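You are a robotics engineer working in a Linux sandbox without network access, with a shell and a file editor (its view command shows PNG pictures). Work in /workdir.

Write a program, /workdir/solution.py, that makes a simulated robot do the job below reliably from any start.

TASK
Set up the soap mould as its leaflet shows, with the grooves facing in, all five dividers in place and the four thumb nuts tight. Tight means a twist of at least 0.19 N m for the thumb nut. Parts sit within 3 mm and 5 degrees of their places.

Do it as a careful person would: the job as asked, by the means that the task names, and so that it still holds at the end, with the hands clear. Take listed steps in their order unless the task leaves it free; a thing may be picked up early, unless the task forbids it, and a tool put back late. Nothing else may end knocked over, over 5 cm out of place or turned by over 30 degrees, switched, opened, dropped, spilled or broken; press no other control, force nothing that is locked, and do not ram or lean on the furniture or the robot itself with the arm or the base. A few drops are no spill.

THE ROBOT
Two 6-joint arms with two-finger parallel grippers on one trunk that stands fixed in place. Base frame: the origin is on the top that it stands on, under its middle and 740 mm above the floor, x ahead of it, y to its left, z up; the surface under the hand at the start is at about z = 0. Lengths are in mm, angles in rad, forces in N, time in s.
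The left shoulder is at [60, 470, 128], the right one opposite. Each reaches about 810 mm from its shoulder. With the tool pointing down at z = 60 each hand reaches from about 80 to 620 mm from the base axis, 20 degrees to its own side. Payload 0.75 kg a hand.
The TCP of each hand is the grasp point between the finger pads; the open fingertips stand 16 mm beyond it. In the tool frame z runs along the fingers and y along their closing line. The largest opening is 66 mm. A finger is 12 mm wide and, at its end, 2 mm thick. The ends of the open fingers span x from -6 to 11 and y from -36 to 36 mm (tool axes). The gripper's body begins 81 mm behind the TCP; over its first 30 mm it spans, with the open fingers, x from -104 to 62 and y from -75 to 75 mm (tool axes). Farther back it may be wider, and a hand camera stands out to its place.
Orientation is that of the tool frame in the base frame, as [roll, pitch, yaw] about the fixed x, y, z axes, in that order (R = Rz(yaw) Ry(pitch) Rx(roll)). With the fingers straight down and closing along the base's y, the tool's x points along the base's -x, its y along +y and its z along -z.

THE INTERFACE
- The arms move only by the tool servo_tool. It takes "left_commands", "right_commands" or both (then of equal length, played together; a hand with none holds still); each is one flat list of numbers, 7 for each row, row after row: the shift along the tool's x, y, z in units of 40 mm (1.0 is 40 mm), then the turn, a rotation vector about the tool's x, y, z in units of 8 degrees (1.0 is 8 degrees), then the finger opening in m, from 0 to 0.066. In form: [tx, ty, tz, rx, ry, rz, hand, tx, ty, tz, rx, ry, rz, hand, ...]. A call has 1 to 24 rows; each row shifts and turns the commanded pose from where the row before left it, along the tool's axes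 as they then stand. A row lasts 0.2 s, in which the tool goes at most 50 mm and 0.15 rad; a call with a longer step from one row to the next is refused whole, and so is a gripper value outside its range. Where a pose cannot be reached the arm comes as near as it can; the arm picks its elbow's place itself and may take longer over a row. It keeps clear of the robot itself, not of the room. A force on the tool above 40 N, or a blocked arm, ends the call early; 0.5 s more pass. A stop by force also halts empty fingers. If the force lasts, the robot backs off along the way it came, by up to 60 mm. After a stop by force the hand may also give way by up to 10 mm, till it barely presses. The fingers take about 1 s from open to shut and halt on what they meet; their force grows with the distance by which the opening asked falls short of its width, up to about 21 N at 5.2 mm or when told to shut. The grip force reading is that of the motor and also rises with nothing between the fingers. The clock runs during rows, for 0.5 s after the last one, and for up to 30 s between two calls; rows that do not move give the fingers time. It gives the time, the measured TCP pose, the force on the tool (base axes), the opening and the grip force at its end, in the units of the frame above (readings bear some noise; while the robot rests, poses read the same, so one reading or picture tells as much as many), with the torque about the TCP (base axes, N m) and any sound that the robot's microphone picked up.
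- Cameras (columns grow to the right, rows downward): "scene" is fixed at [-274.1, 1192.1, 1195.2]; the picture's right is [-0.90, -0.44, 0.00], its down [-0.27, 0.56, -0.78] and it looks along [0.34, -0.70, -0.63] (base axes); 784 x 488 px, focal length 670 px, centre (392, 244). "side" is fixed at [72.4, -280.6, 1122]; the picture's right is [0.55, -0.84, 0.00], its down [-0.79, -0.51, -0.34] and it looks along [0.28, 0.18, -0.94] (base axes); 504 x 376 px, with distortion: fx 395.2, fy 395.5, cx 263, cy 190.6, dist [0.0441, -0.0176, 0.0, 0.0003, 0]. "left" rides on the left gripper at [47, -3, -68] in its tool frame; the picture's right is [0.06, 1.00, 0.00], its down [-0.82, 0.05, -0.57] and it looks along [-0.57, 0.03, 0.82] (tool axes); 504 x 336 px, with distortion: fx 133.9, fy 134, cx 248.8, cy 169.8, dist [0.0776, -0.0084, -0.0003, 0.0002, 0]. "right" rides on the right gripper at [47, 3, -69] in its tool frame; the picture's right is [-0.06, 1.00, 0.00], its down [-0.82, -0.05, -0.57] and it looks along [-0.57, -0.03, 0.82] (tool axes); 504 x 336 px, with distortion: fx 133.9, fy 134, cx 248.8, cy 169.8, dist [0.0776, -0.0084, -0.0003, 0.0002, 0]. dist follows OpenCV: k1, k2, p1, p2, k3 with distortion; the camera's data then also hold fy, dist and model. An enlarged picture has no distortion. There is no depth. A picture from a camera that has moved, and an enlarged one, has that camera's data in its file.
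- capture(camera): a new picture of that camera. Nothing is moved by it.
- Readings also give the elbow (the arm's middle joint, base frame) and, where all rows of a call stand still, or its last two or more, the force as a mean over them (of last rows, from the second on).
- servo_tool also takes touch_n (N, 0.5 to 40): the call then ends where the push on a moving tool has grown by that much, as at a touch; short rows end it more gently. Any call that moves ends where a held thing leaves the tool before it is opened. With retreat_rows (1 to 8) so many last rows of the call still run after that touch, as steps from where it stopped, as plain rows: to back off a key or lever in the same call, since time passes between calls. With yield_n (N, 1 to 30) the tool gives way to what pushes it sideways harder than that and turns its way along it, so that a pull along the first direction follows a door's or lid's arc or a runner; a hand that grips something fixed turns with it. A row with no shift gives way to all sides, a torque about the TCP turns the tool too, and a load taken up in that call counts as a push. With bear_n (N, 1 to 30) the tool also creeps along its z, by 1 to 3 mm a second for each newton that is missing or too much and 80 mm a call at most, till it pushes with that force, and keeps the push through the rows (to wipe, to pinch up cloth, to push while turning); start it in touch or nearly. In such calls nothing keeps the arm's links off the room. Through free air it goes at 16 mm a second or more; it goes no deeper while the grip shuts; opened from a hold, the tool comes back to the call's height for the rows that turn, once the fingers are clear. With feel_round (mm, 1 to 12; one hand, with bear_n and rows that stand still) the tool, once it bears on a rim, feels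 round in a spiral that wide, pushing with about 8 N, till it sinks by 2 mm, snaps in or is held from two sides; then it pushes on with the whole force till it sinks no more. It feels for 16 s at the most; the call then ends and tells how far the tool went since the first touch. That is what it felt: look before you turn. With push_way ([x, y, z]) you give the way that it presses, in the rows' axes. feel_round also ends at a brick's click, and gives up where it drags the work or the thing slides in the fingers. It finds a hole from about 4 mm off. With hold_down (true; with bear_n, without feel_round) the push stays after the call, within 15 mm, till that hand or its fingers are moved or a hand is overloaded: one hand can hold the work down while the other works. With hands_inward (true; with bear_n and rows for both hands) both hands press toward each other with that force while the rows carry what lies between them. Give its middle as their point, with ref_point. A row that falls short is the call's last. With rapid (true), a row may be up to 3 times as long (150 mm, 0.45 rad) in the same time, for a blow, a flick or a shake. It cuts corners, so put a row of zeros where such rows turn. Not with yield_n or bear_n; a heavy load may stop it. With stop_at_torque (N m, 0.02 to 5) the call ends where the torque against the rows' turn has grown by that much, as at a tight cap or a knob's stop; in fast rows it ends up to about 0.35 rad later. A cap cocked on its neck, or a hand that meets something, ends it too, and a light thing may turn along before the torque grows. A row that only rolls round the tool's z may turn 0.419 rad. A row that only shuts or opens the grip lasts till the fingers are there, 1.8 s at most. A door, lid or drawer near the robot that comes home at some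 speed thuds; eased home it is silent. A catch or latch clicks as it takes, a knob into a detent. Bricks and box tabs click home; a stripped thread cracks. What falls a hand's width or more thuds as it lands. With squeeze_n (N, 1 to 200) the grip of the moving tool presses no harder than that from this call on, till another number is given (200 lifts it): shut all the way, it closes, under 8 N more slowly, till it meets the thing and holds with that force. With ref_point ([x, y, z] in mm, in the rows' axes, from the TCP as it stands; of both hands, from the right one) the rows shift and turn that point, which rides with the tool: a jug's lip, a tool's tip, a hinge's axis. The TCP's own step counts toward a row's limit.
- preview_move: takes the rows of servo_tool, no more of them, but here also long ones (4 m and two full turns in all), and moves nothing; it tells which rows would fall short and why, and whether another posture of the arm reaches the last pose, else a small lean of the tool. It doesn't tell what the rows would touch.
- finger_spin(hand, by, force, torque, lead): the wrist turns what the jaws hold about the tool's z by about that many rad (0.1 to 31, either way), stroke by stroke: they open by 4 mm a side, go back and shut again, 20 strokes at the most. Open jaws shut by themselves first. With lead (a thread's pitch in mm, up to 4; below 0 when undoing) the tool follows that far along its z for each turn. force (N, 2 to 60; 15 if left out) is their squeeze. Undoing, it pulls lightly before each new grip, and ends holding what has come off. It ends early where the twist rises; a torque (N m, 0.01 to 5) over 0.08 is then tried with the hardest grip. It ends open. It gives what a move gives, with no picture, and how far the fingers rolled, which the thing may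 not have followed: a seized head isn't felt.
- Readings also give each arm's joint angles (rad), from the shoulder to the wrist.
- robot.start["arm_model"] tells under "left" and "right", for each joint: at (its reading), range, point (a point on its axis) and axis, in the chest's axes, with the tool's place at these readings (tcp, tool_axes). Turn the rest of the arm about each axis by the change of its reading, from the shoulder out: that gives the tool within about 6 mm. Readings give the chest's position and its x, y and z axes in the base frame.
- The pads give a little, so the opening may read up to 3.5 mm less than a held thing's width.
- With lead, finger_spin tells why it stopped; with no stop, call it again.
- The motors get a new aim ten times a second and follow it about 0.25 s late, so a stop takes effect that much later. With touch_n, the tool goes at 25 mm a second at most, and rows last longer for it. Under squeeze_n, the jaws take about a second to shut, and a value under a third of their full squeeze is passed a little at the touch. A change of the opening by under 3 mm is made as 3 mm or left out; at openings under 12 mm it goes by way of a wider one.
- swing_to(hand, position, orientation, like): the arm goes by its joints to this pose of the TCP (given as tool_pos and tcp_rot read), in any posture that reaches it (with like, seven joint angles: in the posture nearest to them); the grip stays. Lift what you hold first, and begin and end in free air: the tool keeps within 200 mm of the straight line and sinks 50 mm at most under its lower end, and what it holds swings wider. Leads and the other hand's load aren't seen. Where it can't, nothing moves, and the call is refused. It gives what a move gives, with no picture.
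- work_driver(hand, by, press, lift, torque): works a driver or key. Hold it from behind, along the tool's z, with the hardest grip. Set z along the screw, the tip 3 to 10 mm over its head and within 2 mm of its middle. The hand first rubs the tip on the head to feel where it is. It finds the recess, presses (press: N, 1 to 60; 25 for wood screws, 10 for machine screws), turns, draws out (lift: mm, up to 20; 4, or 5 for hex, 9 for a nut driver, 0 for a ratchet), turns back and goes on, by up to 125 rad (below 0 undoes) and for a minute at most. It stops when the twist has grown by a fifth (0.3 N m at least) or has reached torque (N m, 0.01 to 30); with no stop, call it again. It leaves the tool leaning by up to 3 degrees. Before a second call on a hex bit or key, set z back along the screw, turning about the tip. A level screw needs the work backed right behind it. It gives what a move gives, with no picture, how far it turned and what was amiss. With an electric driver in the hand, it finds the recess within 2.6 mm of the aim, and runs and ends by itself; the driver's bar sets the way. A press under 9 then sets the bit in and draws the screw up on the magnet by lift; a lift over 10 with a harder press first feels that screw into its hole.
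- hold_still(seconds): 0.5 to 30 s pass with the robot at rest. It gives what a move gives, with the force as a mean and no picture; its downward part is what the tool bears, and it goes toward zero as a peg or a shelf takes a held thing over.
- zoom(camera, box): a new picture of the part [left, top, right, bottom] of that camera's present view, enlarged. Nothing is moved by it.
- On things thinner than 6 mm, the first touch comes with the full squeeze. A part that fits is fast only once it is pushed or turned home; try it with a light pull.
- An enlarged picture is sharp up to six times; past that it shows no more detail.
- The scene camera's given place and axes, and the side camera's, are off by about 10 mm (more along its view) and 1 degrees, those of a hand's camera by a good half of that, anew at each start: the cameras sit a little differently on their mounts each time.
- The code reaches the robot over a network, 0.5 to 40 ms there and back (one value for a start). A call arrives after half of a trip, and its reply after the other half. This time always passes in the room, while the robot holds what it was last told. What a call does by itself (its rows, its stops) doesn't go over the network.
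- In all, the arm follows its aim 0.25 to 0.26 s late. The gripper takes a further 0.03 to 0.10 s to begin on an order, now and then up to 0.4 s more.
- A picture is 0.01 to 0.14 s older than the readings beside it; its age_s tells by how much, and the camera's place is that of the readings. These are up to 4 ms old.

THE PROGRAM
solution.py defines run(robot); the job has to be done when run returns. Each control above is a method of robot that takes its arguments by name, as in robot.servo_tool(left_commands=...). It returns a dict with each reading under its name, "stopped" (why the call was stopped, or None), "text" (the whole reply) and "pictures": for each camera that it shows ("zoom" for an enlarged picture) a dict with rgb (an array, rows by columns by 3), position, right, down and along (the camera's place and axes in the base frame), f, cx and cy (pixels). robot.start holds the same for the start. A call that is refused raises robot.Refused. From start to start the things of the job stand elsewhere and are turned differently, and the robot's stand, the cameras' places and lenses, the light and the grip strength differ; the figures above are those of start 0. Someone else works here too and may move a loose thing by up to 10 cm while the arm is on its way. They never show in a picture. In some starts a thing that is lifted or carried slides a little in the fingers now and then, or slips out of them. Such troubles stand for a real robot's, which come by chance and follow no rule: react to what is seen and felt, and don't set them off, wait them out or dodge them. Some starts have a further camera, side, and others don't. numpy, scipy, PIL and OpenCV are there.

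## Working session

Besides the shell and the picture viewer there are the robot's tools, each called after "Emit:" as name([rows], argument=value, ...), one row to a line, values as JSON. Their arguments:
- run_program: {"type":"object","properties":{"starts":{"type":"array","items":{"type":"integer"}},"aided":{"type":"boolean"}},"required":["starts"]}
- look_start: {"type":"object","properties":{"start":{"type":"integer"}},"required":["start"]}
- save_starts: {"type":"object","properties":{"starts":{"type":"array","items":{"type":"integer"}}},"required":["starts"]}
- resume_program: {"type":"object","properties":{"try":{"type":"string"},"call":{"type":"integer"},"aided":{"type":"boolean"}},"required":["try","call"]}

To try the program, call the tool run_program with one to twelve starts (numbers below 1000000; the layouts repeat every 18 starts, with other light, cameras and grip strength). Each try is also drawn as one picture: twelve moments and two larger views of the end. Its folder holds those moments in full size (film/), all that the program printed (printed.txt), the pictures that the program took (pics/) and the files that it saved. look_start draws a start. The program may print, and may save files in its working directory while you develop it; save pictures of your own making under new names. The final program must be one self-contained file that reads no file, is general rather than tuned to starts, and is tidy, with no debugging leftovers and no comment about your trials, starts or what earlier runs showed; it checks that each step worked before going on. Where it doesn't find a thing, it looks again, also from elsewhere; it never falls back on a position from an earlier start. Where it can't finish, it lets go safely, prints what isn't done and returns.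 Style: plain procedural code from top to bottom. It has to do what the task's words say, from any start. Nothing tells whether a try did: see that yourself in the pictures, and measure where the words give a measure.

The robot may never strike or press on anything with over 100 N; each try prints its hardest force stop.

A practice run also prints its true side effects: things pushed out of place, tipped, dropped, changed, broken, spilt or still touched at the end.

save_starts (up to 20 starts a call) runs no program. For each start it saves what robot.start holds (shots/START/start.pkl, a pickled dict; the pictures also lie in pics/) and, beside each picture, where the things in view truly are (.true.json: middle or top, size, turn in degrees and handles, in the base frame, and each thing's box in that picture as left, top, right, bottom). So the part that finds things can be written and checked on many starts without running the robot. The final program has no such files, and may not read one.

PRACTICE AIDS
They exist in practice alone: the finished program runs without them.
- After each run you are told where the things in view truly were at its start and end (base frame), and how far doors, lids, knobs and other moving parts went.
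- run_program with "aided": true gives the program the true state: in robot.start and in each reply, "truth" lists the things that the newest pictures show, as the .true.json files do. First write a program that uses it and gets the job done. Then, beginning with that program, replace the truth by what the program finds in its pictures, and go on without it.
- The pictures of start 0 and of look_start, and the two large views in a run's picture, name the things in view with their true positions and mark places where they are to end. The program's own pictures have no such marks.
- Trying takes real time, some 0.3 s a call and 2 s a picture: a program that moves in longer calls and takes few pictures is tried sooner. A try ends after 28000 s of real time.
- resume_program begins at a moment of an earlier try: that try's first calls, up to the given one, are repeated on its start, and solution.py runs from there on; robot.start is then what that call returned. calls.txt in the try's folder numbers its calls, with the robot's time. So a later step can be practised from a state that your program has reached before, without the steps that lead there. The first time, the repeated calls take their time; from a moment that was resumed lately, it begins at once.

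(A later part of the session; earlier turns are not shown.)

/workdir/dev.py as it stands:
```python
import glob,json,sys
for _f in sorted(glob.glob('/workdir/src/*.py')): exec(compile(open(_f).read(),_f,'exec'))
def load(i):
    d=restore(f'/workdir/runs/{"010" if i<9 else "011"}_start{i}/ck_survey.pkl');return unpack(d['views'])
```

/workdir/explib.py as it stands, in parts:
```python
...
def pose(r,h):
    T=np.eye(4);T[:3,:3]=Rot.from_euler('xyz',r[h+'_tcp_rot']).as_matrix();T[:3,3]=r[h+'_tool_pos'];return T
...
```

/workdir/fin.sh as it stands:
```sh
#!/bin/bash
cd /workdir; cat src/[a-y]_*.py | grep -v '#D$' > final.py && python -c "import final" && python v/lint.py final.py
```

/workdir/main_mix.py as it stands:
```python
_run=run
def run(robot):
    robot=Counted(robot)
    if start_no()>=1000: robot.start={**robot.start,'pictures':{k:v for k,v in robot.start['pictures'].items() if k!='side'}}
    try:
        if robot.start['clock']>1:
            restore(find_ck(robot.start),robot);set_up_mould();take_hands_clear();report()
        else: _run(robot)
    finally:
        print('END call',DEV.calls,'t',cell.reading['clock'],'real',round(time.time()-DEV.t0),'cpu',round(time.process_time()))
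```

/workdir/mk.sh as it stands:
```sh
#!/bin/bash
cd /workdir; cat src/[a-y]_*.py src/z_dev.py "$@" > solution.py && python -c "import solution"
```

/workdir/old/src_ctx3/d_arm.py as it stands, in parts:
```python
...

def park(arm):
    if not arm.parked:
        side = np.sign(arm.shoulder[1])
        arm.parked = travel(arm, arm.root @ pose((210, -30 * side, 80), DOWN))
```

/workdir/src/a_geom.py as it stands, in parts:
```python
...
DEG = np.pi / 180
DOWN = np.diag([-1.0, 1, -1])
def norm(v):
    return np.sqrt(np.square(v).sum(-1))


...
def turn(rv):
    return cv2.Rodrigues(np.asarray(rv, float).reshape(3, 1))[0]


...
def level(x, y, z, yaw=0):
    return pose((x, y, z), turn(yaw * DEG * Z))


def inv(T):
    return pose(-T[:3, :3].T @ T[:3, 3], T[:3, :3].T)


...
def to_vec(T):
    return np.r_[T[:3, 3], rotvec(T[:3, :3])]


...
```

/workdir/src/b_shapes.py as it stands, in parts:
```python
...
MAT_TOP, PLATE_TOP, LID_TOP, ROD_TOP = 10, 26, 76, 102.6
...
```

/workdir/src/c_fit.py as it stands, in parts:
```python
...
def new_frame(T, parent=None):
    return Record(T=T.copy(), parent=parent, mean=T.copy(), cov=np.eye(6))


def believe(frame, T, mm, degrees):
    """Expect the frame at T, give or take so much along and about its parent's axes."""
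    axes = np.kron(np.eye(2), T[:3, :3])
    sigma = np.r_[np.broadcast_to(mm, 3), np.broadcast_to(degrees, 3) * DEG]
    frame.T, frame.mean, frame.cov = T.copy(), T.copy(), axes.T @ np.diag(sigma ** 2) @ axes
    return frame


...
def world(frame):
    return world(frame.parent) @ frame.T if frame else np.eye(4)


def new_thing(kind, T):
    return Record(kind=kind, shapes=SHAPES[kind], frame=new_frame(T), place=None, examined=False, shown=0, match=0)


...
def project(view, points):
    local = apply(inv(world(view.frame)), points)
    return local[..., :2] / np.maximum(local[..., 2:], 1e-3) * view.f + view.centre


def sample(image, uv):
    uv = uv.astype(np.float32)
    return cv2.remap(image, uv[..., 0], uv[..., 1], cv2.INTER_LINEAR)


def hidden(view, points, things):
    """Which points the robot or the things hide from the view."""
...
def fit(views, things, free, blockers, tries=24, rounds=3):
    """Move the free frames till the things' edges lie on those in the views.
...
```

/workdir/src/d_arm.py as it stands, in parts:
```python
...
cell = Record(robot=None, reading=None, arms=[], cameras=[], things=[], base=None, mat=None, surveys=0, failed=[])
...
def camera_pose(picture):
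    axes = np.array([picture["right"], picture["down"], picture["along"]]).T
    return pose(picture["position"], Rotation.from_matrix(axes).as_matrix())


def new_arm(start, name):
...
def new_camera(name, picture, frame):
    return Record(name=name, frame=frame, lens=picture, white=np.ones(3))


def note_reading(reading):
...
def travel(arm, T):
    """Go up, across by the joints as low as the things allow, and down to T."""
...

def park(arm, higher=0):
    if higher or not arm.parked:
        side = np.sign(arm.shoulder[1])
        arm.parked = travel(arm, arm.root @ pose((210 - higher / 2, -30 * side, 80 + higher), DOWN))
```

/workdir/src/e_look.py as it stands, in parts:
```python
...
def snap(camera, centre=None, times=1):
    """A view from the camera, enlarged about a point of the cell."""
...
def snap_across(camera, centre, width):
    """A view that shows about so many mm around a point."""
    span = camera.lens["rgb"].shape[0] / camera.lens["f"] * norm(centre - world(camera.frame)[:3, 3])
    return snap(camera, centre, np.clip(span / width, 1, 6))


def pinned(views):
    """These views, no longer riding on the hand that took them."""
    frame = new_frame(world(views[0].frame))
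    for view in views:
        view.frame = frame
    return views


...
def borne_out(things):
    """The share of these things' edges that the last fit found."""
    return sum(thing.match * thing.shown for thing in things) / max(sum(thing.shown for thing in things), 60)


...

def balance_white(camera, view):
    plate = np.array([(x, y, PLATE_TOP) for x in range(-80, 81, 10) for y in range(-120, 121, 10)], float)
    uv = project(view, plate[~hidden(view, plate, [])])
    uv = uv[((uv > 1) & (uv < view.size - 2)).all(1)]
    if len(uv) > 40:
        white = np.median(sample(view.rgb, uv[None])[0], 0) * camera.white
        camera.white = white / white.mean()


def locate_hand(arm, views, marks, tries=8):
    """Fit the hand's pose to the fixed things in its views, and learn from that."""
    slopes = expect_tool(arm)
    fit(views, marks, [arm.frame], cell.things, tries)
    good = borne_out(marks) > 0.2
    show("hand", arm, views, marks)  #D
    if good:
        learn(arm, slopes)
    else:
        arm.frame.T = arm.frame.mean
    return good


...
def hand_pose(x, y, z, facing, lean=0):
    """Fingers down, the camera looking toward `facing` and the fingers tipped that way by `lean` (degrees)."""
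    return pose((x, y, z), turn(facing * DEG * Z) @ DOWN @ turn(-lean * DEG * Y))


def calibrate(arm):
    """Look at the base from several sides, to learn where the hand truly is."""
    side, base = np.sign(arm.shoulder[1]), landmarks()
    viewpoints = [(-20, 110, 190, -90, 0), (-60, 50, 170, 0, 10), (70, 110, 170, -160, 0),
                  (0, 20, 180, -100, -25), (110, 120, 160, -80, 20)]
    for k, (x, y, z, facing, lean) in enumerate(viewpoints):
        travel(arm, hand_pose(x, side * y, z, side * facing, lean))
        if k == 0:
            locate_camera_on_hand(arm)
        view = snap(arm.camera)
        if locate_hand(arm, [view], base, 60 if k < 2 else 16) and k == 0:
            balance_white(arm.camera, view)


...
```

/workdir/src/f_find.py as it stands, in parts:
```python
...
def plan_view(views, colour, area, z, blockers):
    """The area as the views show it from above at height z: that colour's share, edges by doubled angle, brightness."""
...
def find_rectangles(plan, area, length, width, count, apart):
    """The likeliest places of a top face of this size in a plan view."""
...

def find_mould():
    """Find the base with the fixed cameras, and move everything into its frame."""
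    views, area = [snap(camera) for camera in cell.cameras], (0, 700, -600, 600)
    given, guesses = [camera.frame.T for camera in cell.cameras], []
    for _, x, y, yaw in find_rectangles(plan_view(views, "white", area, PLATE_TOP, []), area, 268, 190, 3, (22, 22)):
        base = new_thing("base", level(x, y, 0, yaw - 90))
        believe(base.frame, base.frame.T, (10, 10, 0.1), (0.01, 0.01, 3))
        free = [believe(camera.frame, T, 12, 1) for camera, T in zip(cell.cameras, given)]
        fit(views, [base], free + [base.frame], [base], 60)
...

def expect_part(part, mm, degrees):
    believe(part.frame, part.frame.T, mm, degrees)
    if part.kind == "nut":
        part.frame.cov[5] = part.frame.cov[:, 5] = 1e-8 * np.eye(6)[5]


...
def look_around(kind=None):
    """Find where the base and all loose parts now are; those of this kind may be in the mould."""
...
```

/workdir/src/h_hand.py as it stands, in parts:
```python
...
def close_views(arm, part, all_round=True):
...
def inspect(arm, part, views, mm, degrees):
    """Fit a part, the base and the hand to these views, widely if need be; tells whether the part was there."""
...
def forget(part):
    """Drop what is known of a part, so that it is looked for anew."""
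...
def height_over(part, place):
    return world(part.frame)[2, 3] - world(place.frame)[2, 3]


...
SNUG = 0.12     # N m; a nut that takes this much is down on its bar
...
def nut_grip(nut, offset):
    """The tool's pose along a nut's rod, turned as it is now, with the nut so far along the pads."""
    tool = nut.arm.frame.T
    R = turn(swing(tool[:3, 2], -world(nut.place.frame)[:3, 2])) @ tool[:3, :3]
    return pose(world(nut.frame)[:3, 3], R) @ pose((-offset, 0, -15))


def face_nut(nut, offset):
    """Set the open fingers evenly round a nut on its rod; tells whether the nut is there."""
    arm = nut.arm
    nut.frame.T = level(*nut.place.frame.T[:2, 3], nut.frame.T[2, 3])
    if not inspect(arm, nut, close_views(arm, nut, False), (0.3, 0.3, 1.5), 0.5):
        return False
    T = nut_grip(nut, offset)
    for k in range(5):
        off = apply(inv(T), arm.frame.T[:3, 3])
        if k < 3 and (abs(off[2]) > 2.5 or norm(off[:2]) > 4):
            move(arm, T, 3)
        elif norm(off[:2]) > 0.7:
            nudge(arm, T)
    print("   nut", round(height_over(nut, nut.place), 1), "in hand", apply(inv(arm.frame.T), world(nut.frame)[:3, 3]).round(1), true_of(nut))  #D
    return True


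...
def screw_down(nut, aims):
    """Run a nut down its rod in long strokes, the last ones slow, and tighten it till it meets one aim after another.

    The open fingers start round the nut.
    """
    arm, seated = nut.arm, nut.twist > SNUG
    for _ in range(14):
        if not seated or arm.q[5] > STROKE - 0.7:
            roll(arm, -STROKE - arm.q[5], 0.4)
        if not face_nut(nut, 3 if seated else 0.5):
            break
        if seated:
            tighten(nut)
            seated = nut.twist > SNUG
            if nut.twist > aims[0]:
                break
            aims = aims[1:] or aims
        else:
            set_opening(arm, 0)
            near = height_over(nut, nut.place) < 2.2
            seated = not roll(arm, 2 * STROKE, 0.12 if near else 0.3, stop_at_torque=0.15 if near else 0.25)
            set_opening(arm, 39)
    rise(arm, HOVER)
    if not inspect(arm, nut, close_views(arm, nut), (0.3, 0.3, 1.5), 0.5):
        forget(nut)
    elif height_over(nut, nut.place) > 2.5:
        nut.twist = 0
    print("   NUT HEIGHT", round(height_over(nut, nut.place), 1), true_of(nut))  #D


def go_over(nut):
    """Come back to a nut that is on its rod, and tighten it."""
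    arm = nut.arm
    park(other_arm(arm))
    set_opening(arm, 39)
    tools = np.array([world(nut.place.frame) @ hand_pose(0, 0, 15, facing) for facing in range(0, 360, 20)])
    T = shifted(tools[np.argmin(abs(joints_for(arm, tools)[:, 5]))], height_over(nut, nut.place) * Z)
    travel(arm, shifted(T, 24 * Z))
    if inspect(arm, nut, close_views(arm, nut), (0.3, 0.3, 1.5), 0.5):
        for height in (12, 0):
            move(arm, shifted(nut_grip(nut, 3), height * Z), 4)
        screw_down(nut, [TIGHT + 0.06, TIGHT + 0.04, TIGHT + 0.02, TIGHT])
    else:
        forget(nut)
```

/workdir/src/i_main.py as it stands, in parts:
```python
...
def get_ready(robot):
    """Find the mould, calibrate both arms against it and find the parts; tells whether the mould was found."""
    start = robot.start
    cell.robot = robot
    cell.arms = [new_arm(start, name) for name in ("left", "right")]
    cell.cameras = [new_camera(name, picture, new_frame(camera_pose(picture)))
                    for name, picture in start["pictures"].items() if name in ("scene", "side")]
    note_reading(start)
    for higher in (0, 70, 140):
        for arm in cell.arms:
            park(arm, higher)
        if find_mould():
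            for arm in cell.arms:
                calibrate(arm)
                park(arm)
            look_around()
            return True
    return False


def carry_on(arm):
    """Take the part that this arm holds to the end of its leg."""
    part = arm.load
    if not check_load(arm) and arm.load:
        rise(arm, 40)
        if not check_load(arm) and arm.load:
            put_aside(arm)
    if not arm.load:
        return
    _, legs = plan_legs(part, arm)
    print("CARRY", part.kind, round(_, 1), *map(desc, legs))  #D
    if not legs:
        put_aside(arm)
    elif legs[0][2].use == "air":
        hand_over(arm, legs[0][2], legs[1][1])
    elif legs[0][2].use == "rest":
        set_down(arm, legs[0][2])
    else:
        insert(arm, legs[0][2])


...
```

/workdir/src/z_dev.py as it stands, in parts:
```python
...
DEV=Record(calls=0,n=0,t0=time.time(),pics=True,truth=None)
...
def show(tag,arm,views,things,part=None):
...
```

```bash
cd /workdir && python - <<'E'
import re
p='src/h_hand.py';s=open(p).read()
s=s.replace('''def face_nut(nut, offset):
    """Set the open fingers evenly round a nut on its rod; tells whether the nut is there."""
    arm = nut.arm
    nut.frame.T = level(*nut.place.frame.T[:2, 3], nut.frame.T[2, 3])
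    if not inspect(arm, nut, close_views(arm, nut, False), (0.3, 0.3, 1.5), 0.5):
        return False
    T = nut_grip(nut, offset)
''','''def see_nut(nut, all_round=True):
    """Look at a nut on its rod, expecting it on its bar once it has taken a twist; tells whether it is there."""
    x, y, lowest = nut.place.frame.T[:3, 3]
    nut.frame.T = level(x, y, lowest if nut.twist > SNUG else nut.frame.T[2, 3])
    return inspect(nut.arm, nut, close_views(nut.arm, nut, all_round), (0.3, 0.3, 1.5), 0.5)


def face_nut(nut, offset):
    """Set the open fingers evenly round a nut on its rod; tells whether the nut is there."""
    if not see_nut(nut, False):
        return False
    arm, T = nut.arm, nut_grip(nut, offset)
''')
s=s.replace('''    if not inspect(arm, nut, close_views(arm, nut), (0.3, 0.3, 1.5), 0.5):
        forget(nut)
    elif height_over(nut, nut.place) > 2.5:''','''    if not see_nut(nut):
        forget(nut)
    elif height_over(nut, nut.place) > 3.5:''')
s=s.replace('''    if inspect(arm, nut, close_views(arm, nut), (0.3, 0.3, 1.5), 0.5):
        for height''','''    if see_nut(nut):
        for height''')
open(p,'w').write(s)

p='src/f_find.py';s=open(p).read()
a=s.index('def find_mould():');b=s.index('def expect_part(')
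s=s[:a]+'''def sight_base():
    """The base's pose as the hands' cameras show it from where they are, or None."""
    views, area, guesses = [pinned([snap(arm.camera)])[0] for arm in cell.arms], (0, 700, -600, 600), []
    for view, arm in zip(views, cell.arms):
        view.frame.T = world(arm.camera.frame)
        for _, x, y, yaw in find_rectangles(plan_view([view], "white", area, PLATE_TOP, []), area, 268, 190, 3, (22, 22)):
            base = new_thing("base", level(x, y, 0, yaw - 90))
            believe(base.frame, base.frame.T, (15, 15, 0.1), (0.01, 0.01, 3))
            free = [believe(each.frame, each.frame.mean, 10, 3) for each in views]
            fit(views, [base], free + [base.frame], [base], 80, 4)
            guesses.append((borne_out([base]), base.frame.T))
            print("base", arm.name, round(_, 2), x, y, yaw, round(base.match, 2), base.shown, to_vec(base.frame.T) / U)  #D
    match, place = max(guesses, key=lambda guess: guess[0])
    return place if match > 0.22 else None


def find_base():
    """The base's pose, looked for from where the hands are and then from other places; or None."""
    place = sight_base()
    for x, y, z in ((260, 130, 260), (200, 300, 280), (380, 200, 240)):
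        if place is None:
            for arm in cell.arms:
                travel(arm, hand_pose(x, np.sign(arm.shoulder[1]) * y, z, 0))
            place = sight_base()
    return place


def settle_on_base(place):
    """Fit the base and the fixed cameras to each other, and move everything into the base's frame.

    As the arms may hide the base, the cameras look both before and after they are parked.
    """
    whole, near = [], []
    for _ in range(2):
        whole += [snap(camera) for camera in cell.cameras]
        near += [snap_across(camera, place[:3, 3] + 50 * Z, 380) for camera in cell.cameras]
        for arm in cell.arms:
            park(arm)
    base = new_thing("base", place)
    free = [believe(camera.frame, camera.frame.T, 12, 1) for camera in cell.cameras]
    fit(whole, [base], free + [believe(base.frame, place, (12, 12, 0.1), (0.01, 0.01, 2))], [base], 80)
    print("mould", round(base.match, 2), base.shown, to_vec(base.frame.T) / U)  #D
    back = inv(base.frame.T)
    for arm in cell.arms:
        arm.root = back @ arm.root
    note_reading(cell.reading)
    # The mat lies under the base and the leaflet leans behind it; the fit below finds just where.
    cell.base, cell.mat = new_thing("base", np.eye(4)), new_thing("mat", level(72, 0, 0))
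    leaflet = new_thing("leaflet", pose((339, 0, 136), turn(31 * DEG * Y) @ turn(90 * DEG * Z)))
    cell.things = [cell.base, cell.mat, leaflet]
    free = [believe(frame, back @ frame.T, 8, 0.5) for frame in free]
    free += [believe(cell.mat.frame, cell.mat.frame.T, (15, 15, 0.3), (0.01, 0.01, 2)),
             believe(leaflet.frame, leaflet.frame.T, 5, 1.5)]
    fit(whole + near, cell.things, free, cell.things, 8, 4)
    show("mould", None, near + whole, cell.things)  #D
    cell.cameras = [camera for camera in cell.cameras if adopt(camera, near)]


'''+s[b:]
open(p,'w').write(s)

p='src/e_look.py';s=open(p).read()
a=s.index('def balance_white(');b=s.index('def locate_hand(')
s=s[:a]+'''def balance_white(camera, views):
    """Take the base plate's colour in these views for the camera's white."""
    plate, colours = np.array([(x, y, PLATE_TOP) for x in range(-80, 81, 10) for y in range(-120, 121, 10)], float), []
    for view in views:
        uv = project(view, plate)
        clear = ((uv > 1) & (uv < view.size - 2)).all(1) & ~hidden(view, plate, [])
        colours += list(sample(view.rgb, uv[None])[0, clear])
    if len(colours) > 40:
        white = np.median(colours, 0) * camera.white
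        camera.white = white / white.mean()


def adopt(camera, views):
    """Keep the pose that was fitted to a fixed camera; tells whether its views of the base bear that pose out."""
    views = [view for view in views if view.frame is camera.frame]
    fit(views, [cell.base], [believe(camera.frame, camera.frame.T, 0.1, 0.01)], cell.things, 1, 1)
    balance_white(camera, views)
    print("camera", camera.name, round(cell.base.match, 2), cell.base.shown, camera.white)  #D
    return borne_out([cell.base]) > 0.2


'''+s[b:]
s=s.replace("balance_white(arm.camera, view)","balance_white(arm.camera, [view])")
open(p,'w').write(s)

p='src/i_main.py';s=open(p).read()
a=s.index('    for higher in (0, 70, 140):');b=s.index('def carry_on(')
s=s[:a]+'''    place = find_base()
    if place is None:
        return False
    settle_on_base(place)
    for arm in cell.arms:
        calibrate(arm)
        park(arm)
    look_around()
    return True


'''+s[b:]
open(p,'w').write(s)

p='src/d_arm.py';s=open(p).read()
a=s.index('def park(')
s=s[:a]+'''def park(arm):
    if not arm.parked:
        arm.parked = travel(arm, arm.root @ pose((210, -30 * np.sign(arm.shoulder[1]), 80), DOWN))
'''
open(p,'w').write(s)
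E
grep -n "park(" src/*.py | grep "," ; python - <<'E'
from PIL import Image
import json
for k in (4,5,8,12):
    try: print(k,Image.open(f'/workdir/runs/032_start1014/pics/{k:03d}_zoom.png').size,json.load(open(f'/workdir/runs/032_start1014/pics/{k:03d}_zoom.json')))
    except Exception as e: print(k,e)
E
```

```text
4 (784, 488) {'position': [-381.1, 1244.4, 1148.0], 'right': [-0.8505, -0.526, 0.0], 'down': [-0.3148, 0.5089, -0.8012], 'along': [0.4215, -0.6814, -0.5984], 'f': 670.4, 'cx': 392.0, 'cy': 244.0, 'age_s': 0.072}
5 (784, 488) {'position': [-381.1, 1244.4, 1148.0], 'right': [-0.8505, -0.526, 0.0], 'down': [-0.3148, 0.5089, -0.8012], 'along': [0.4215, -0.6814, -0.5984], 'f': 2844.8, 'cx': 292.9, 'cy': 246.5, 'age_s': 0.089}
8 [Errno 2] No such file or directory: '/workdir/runs/032_start1014/pics/008_zoom.png'
12 [Errno 2] No such file or directory: '/workdir/runs/032_start1014/pics/012_zoom.png'
```

```bash
cd /workdir && cat > v/m2.py <<'E'
exec(open('/workdir/dev.py').read())
cv2.setNumThreads(1)
Y0=lambda n:[-100,0,0,0,-100,-100,0,-50,0,-100,0,50,0,0,0,0,-100,-100][n%18]-5
class Fake:
    def __init__(s,st): s.start=st
    def zoom(s,camera,box):
        p=s.start['pictures'][camera];h,w=p['rgb'].shape[:2];k=w/(box[2]-box[0])
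        K=np.array([[p['f'],0,p['cx']-.5],[0,p.get('fy',p['f']),p['cy']-.5],[0,0,1]])
        f,cx,cy=p['f']*k,(p['cx']-box[0])*k,(p['cy']-box[1])*k
        m=cv2.initUndistortRectifyMap(K,np.array(p.get('dist',[0.]*5)),None,np.array([[f,0,cx-.5],[0,f,cy-.5],[0,0,1]]),(w,h),cv2.CV_32FC1)
        return {'pictures':{'zoom':{**p,'rgb':cv2.remap(p['rgb'],*m,cv2.INTER_CUBIC),'f':f,'cx':cx,'cy':cy}}}
park=lambda arm:None
_print=print;L=[]
DEV.pics=False
for n in map(int,sys.argv[1:]):
    start=pickle.load(open(f'shots/{n}/start.pkl','rb'));cell.robot=Fake(start);cell.things=[]
    cell.arms=[new_arm(start,k) for k in ('left','right')];note_reading(start)
    cell.cameras=[new_camera(k,p,new_frame(camera_pose(p))) for k,p in start['pictures'].items() if k=='scene']
    L=[];print=lambda *a:L.append(a);t0=time.process_time()
    place=sight_base();t1=time.process_time()-t0
    good=[round(a[6],2) for a in L if norm(a[8][:2]-(313,Y0(n)))<45];bad=[round(a[6],2) for a in L if norm(a[8][:2]-(313,Y0(n)))>=45]
    L=[];settle_on_base(place);print=_print
    print(n,f'{t1:.0f}s',(to_vec(place)/U-(313,Y0(n),0,0,0,0))[[0,1,5]].round(),'good',good,'bad',bad,'|',L[0][1:3],(L[0][3]-(313,Y0(n),0,0,0,0))[[0,1,5]].round(),L[-1][2:4],len(cell.cameras),(to_vec(cell.mat.frame.T)/U)[[0,1,5]].round(1),flush=True)
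E
ls shots | xargs -P 2 -n 20 python v/m2.py | sort -n | sed 's/np.float64//g'
```

```text
0 3s [1. 5. 2.] good [0.31, 0.36, 0.31, 0.39] bad [0.23, 0.11] | (0.26, 154) [3. 7. 1.] (0.23, 514) 1 [71.8  4.6 -0.1]
1 3s [3. 8. 3.] good [0.38, 0.37, 0.38, 0.38, 0.31, 0.24] bad [] | (0.37, 280) [5. 6. 1.] (0.42, 602) 1 [72.2  0.7 -0.1]
2 3s [-2.  8. -3.] good [0.24, 0.24, 0.24, 0.32, 0.29, 0.32] bad [] | (0.35, 174) [-0.  1. -0.] (0.37, 604) 1 [71.8 -1.3  0. ]
3 3s [-0. -8.  1.] good [0.35, 0.34, 0.34, 0.34, 0.34, 0.34] bad [] | (0.43, 162) [-7.  3.  1.] (0.33, 472) 1 [72.   1.5 -0. ]
4 4s [ 4. -1.  1.] good [0.35, 0.35, 0.35, 0.42, 0.42, 0.42] bad [] | (0.42, 184) [ 5.  2. -0.] (0.33, 540) 1 [73.7  1.3  0.4]
5 3s [-1. -0. -1.] good [0.36, 0.26, 0.3, 0.26] bad [0.14, 0.14] | (0.5, 108) [-2.  1. -0.] (0.32, 332) 1 [70.9  0.1  0.1]
6 4s [-8.  0. -1.] good [0.35, 0.35, 0.34, 0.35, 0.36, 0.35] bad [] | (0.37, 162) [-6. -3.  0.] (0.29, 540) 1 [72.   0.7 -0. ]
7 3s [-5. -4.  1.] good [0.33, 0.33, 0.35, 0.43, 0.43, 0.43] bad [] | (0.43, 156) [-4. -3.  1.] (0.31, 450) 1 [70.9  0.4  0.2]
8 3s [-2. -1.  1.] good [0.3, 0.3, 0.3, 0.3, 0.36, 0.3] bad [] | (0.31, 194) [-5. -8. -1.] (0.25, 642) 1 [73.6  2.1  0.5]
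9 3s [ 3.  9. -1.] good [0.37, 0.37, 0.37, 0.27, 0.27, 0.27] bad [] | (0.46, 240) [-4.  7. -0.] (0.37, 580) 1 [72.2  0.6 -0.2]
10 3s [2. 2. 1.] good [0.34, 0.34, 0.45, 0.34, 0.34, 0.35] bad [] | (0.38, 226) [-1.  3. -0.] (0.29, 658) 1 [74.4 -4.2  0.1]
11 3s [ 8.  6. -1.] good [0.35, 0.35, 0.35] bad [0.14, 0.13, 0.11] | (0.43, 234) [ 5.  4. -1.] (0.32, 632) 1 [74.5  2.7  0.9]
12 3s [ 0.  0. -1.] good [0.39, 0.39, 0.39, 0.39, 0.39, 0.32] bad [] | (0.36, 168) [ 6. -5. -0.] (0.41, 554) 1 [71.3  4.1 -0. ]
13 3s [ 1.  7. -2.] good [0.37, 0.37, 0.37, 0.37, 0.37, 0.37] bad [] | (0.45, 304) [-2.  1. -0.] (0.36, 808) 1 [72.5  1.9 -0. ]
14 4s [ 1. -8.  1.] good [0.41, 0.41, 0.41, 0.41, 0.41, 0.41] bad [] | (0.42, 248) [ 7. -2.  0.] (0.28, 768) 1 [73.7  2.3  0.6]
15 3s [ 1. -1.  3.] good [0.33, 0.33, 0.33, 0.33, 0.33, 0.45] bad [] | (0.51, 222) [5. 2. 0.] (0.42, 702) 1 [72.2  0.5  0.2]
16 4s [ 1.  3. -0.] good [0.31, 0.3, 0.38, 0.39, 0.39] bad [0.13] | (0.46, 222) [-1.  4. -1.] (0.37, 608) 1 [72.2  1.3 -0. ]
17 3s [ 1. 11.  2.] good [0.35, 0.37, 0.39, 0.39, 0.39] bad [0.19] | (0.44, 148) [1. 4. 0.] (0.39, 432) 1 [71.8  0.6 -0. ]
1001 3s [-1.  3. -2.] good [0.46, 0.46, 0.4] bad [0.11, 0.12, 0.09] | (0.46, 262) [-3. -4. -0.] (0.43, 676) 1 [71.5  0.2  0.1]
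2503 3s [5. 4. 2.] good [0.42, 0.42, 0.42, 0.42, 0.42, 0.42] bad [] | (0.33, 160) [ 6. -2.  0.] (0.25, 530) 1 [72.   0.2  0. ]
7777 3s [2. 2. 2.] good [0.41, 0.28, 0.28] bad [0.15, 0.23, 0.15] | (0.32, 206) [ 4. -1.  0.] (0.31, 866) 1 [70.6  5.8  0.2]
12345 3s [-8. -2. -0.] good [0.34, 0.44, 0.44, 0.35, 0.34, 0.35] bad [] | (0.4, 182) [-7. -5.  0.] (0.31, 516) 1 [72.1  1.2 -0.1]
20002 3s [-11.  -1.   0.] good [0.35, 0.36, 0.36, 0.36] bad [0.16, 0.16] | (0.38, 276) [-6. -2. -0.] (0.35, 818) 1 [71.9 -0.5  0. ]
33334 3s [-5.  7.  4.] good [0.31] bad [0.17, 0.15, 0.15, 0.15, 0.17] | (0.36, 178) [-1.  5.  1.] (0.28, 608) 1 [69.2 -0.1  0.1]
45679 3s [-2.  6.  1.] good [0.48, 0.48, 0.48, 0.48, 0.48, 0.48] bad [] | (0.4, 162) [-2. -1.  0.] (0.38, 438) 1 [72.   0.5  0.2]
56780 3s [ 5.  4. -1.] good [0.32, 0.33, 0.28, 0.32, 0.32, 0.29] bad [] | (0.45, 276) [ 6. -1. -0.] (0.38, 794) 1 [71.9  0.8 -0. ]
99991 4s [ 0. -4.  2.] good [0.41, 0.41, 0.41, 0.31, 0.41, 0.31] bad [] | (0.44, 336) [ 4.  2. -0.] (0.37, 774) 1 [72.2  0.6 -0. ]
123456 3s [ 6.  4. -2.] good [0.39, 0.39, 0.39, 0.39, 0.39, 0.39] bad [] | (0.36, 176) [ 0.  5. -0.] (0.33, 462) 1 [72.   0.9 -0. ]
234567 3s [10.  6.  1.] good [0.41, 0.41, 0.41, 0.41, 0.34, 0.41] bad [] | (0.43, 262) [10. -1. -0.] (0.49, 694) 1 [71.8  0.3 -0. ]
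345678 3s [-4.  6. -1.] good [0.38, 0.31, 0.38, 0.38, 0.38, 0.38] bad [] | (0.51, 392) [-4.  2. -0.] (0.45, 780) 1 [72.2  0.3 -0. ]
456789 3s [ 1. -3.  1.] good [0.38, 0.38, 0.38] bad [0.15, 0.14, 0.16] | (0.39, 176) [ 4. -2. -0.] (0.33, 484) 1 [71.8  0.2  0.2]
500001 3s [-5. -2.  1.] good [0.44, 0.44, 0.43, 0.32, 0.32, 0.32] bad [] | (0.37, 188) [-3. -4. -1.] (0.28, 668) 1 [73.8  1.9  0.3]
567891 3s [10.  5. -0.] good [0.38, 0.38, 0.38] bad [0.12, 0.11, 0.12] | (0.44, 190) [ 4. -2. -0.] (0.34, 524) 1 [71.   0.4  0. ]
678912 3s [-5.  2. -0.] good [0.34, 0.34, 0.39, 0.39, 0.34, 0.39] bad [] | (0.39, 154) [-5.  2.  0.] (0.3, 526) 1 [69.6 -0.1  0.1]
789123 3s [ 3. -5.  2.] good [0.41, 0.41, 0.41, 0.41, 0.41, 0.41] bad [] | (0.37, 222) [ 11. -10.   1.] (0.46, 566) 1 [72.2  0.9 -0. ]
891234 3s [-2.  5.  1.] good [0.31, 0.31, 0.34, 0.34, 0.34, 0.31] bad [] | (0.35, 200) [ 5.  8. -0.] (0.27, 636) 1 [71.6  1.2  0. ]
912345 3s [0. 2. 1.] good [0.26, 0.26, 0.39, 0.39, 0.39] bad [0.22] | (0.41, 136) [ 1. -0.  1.] (0.31, 380) 1 [71.9  0.9  0.1]
999998 3s [ 2. -4.  3.] good [0.32, 0.37, 0.37, 0.32, 0.33, 0.32] bad [] | (0.43, 268) [-4. -0.  0.] (0.5, 722) 1 [71.6  1.2  0. ]
```

```bash
cd /workdir && python - <<'E'
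p='src/f_find.py';s=open(p).read()
a=s.index('def sight_base():');b=s.index('def settle_on_base(')
s=s[:a]+'''def sight_base():
    """Guesses (match, pose) at the base from the hands' cameras, where they now are."""
    views, area, guesses = [pinned([snap(arm.camera)])[0] for arm in cell.arms], (0, 700, -600, 600), []
    for plan in [plan_view([view], "white", area, PLATE_TOP, []) for view in views]:
        for _, x, y, yaw in find_rectangles(plan, area, 268, 190, 3, (22, 22)):
            base = new_thing("base", level(x, y, 0, yaw - 90))
            believe(base.frame, base.frame.T, (15, 15, 0.1), (0.01, 0.01, 3))
            free = [believe(view.frame, view.frame.mean, 10, 3) for view in views]
            fit(views, [base], free + [base.frame], [base], 80, 4)
            guesses.append((borne_out([base]), base.frame.T))
            print("base", round(_, 2), x, y, yaw, round(base.match, 2), base.shown, to_vec(base.frame.T) / U)  #D
    return guesses


def find_base():
    """The base's pose, looked for from other places too while there is doubt; or None."""
    guesses = sight_base()
    for x, y, z in ((260, 130, 260), (200, 300, 280), (380, 200, 240)):
        if all(match < 0.28 for match, _ in guesses):
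            for arm in cell.arms:
                travel(arm, hand_pose(x, np.sign(arm.shoulder[1]) * y, z, 0))
            guesses += sight_base()
    match, place = max(guesses, key=lambda guess: guess[0])
    return place if match > 0.2 else None


'''+s[b:]
open(p,'w').write(s)
E
sed -i 's/place=sight_base()/place=find_base()/; s/a\[6\]/a[5]/g; s/a\[8\]/a[7]/g' v/m2.py; python v/m2.py 0 33334 | sed 's/np.float64//g'; ./fin.sh; ./mk.sh main_mix.py
```

```text
0 3s [1. 5. 2.] good [0.31, 0.36, 0.31, 0.39] bad [0.23, 0.11] | (0.26, 154) [3. 7. 1.] (0.23, 514) 1 [71.8  4.6 -0.1]
33334 3s [-5.  7.  4.] good [0.31] bad [0.17, 0.15, 0.15, 0.15, 0.17] | (0.36, 178) [-1.  5.  1.] (0.28, 608) 1 [69.2 -0.1  0.1]
unused top set()
1934 lines
```

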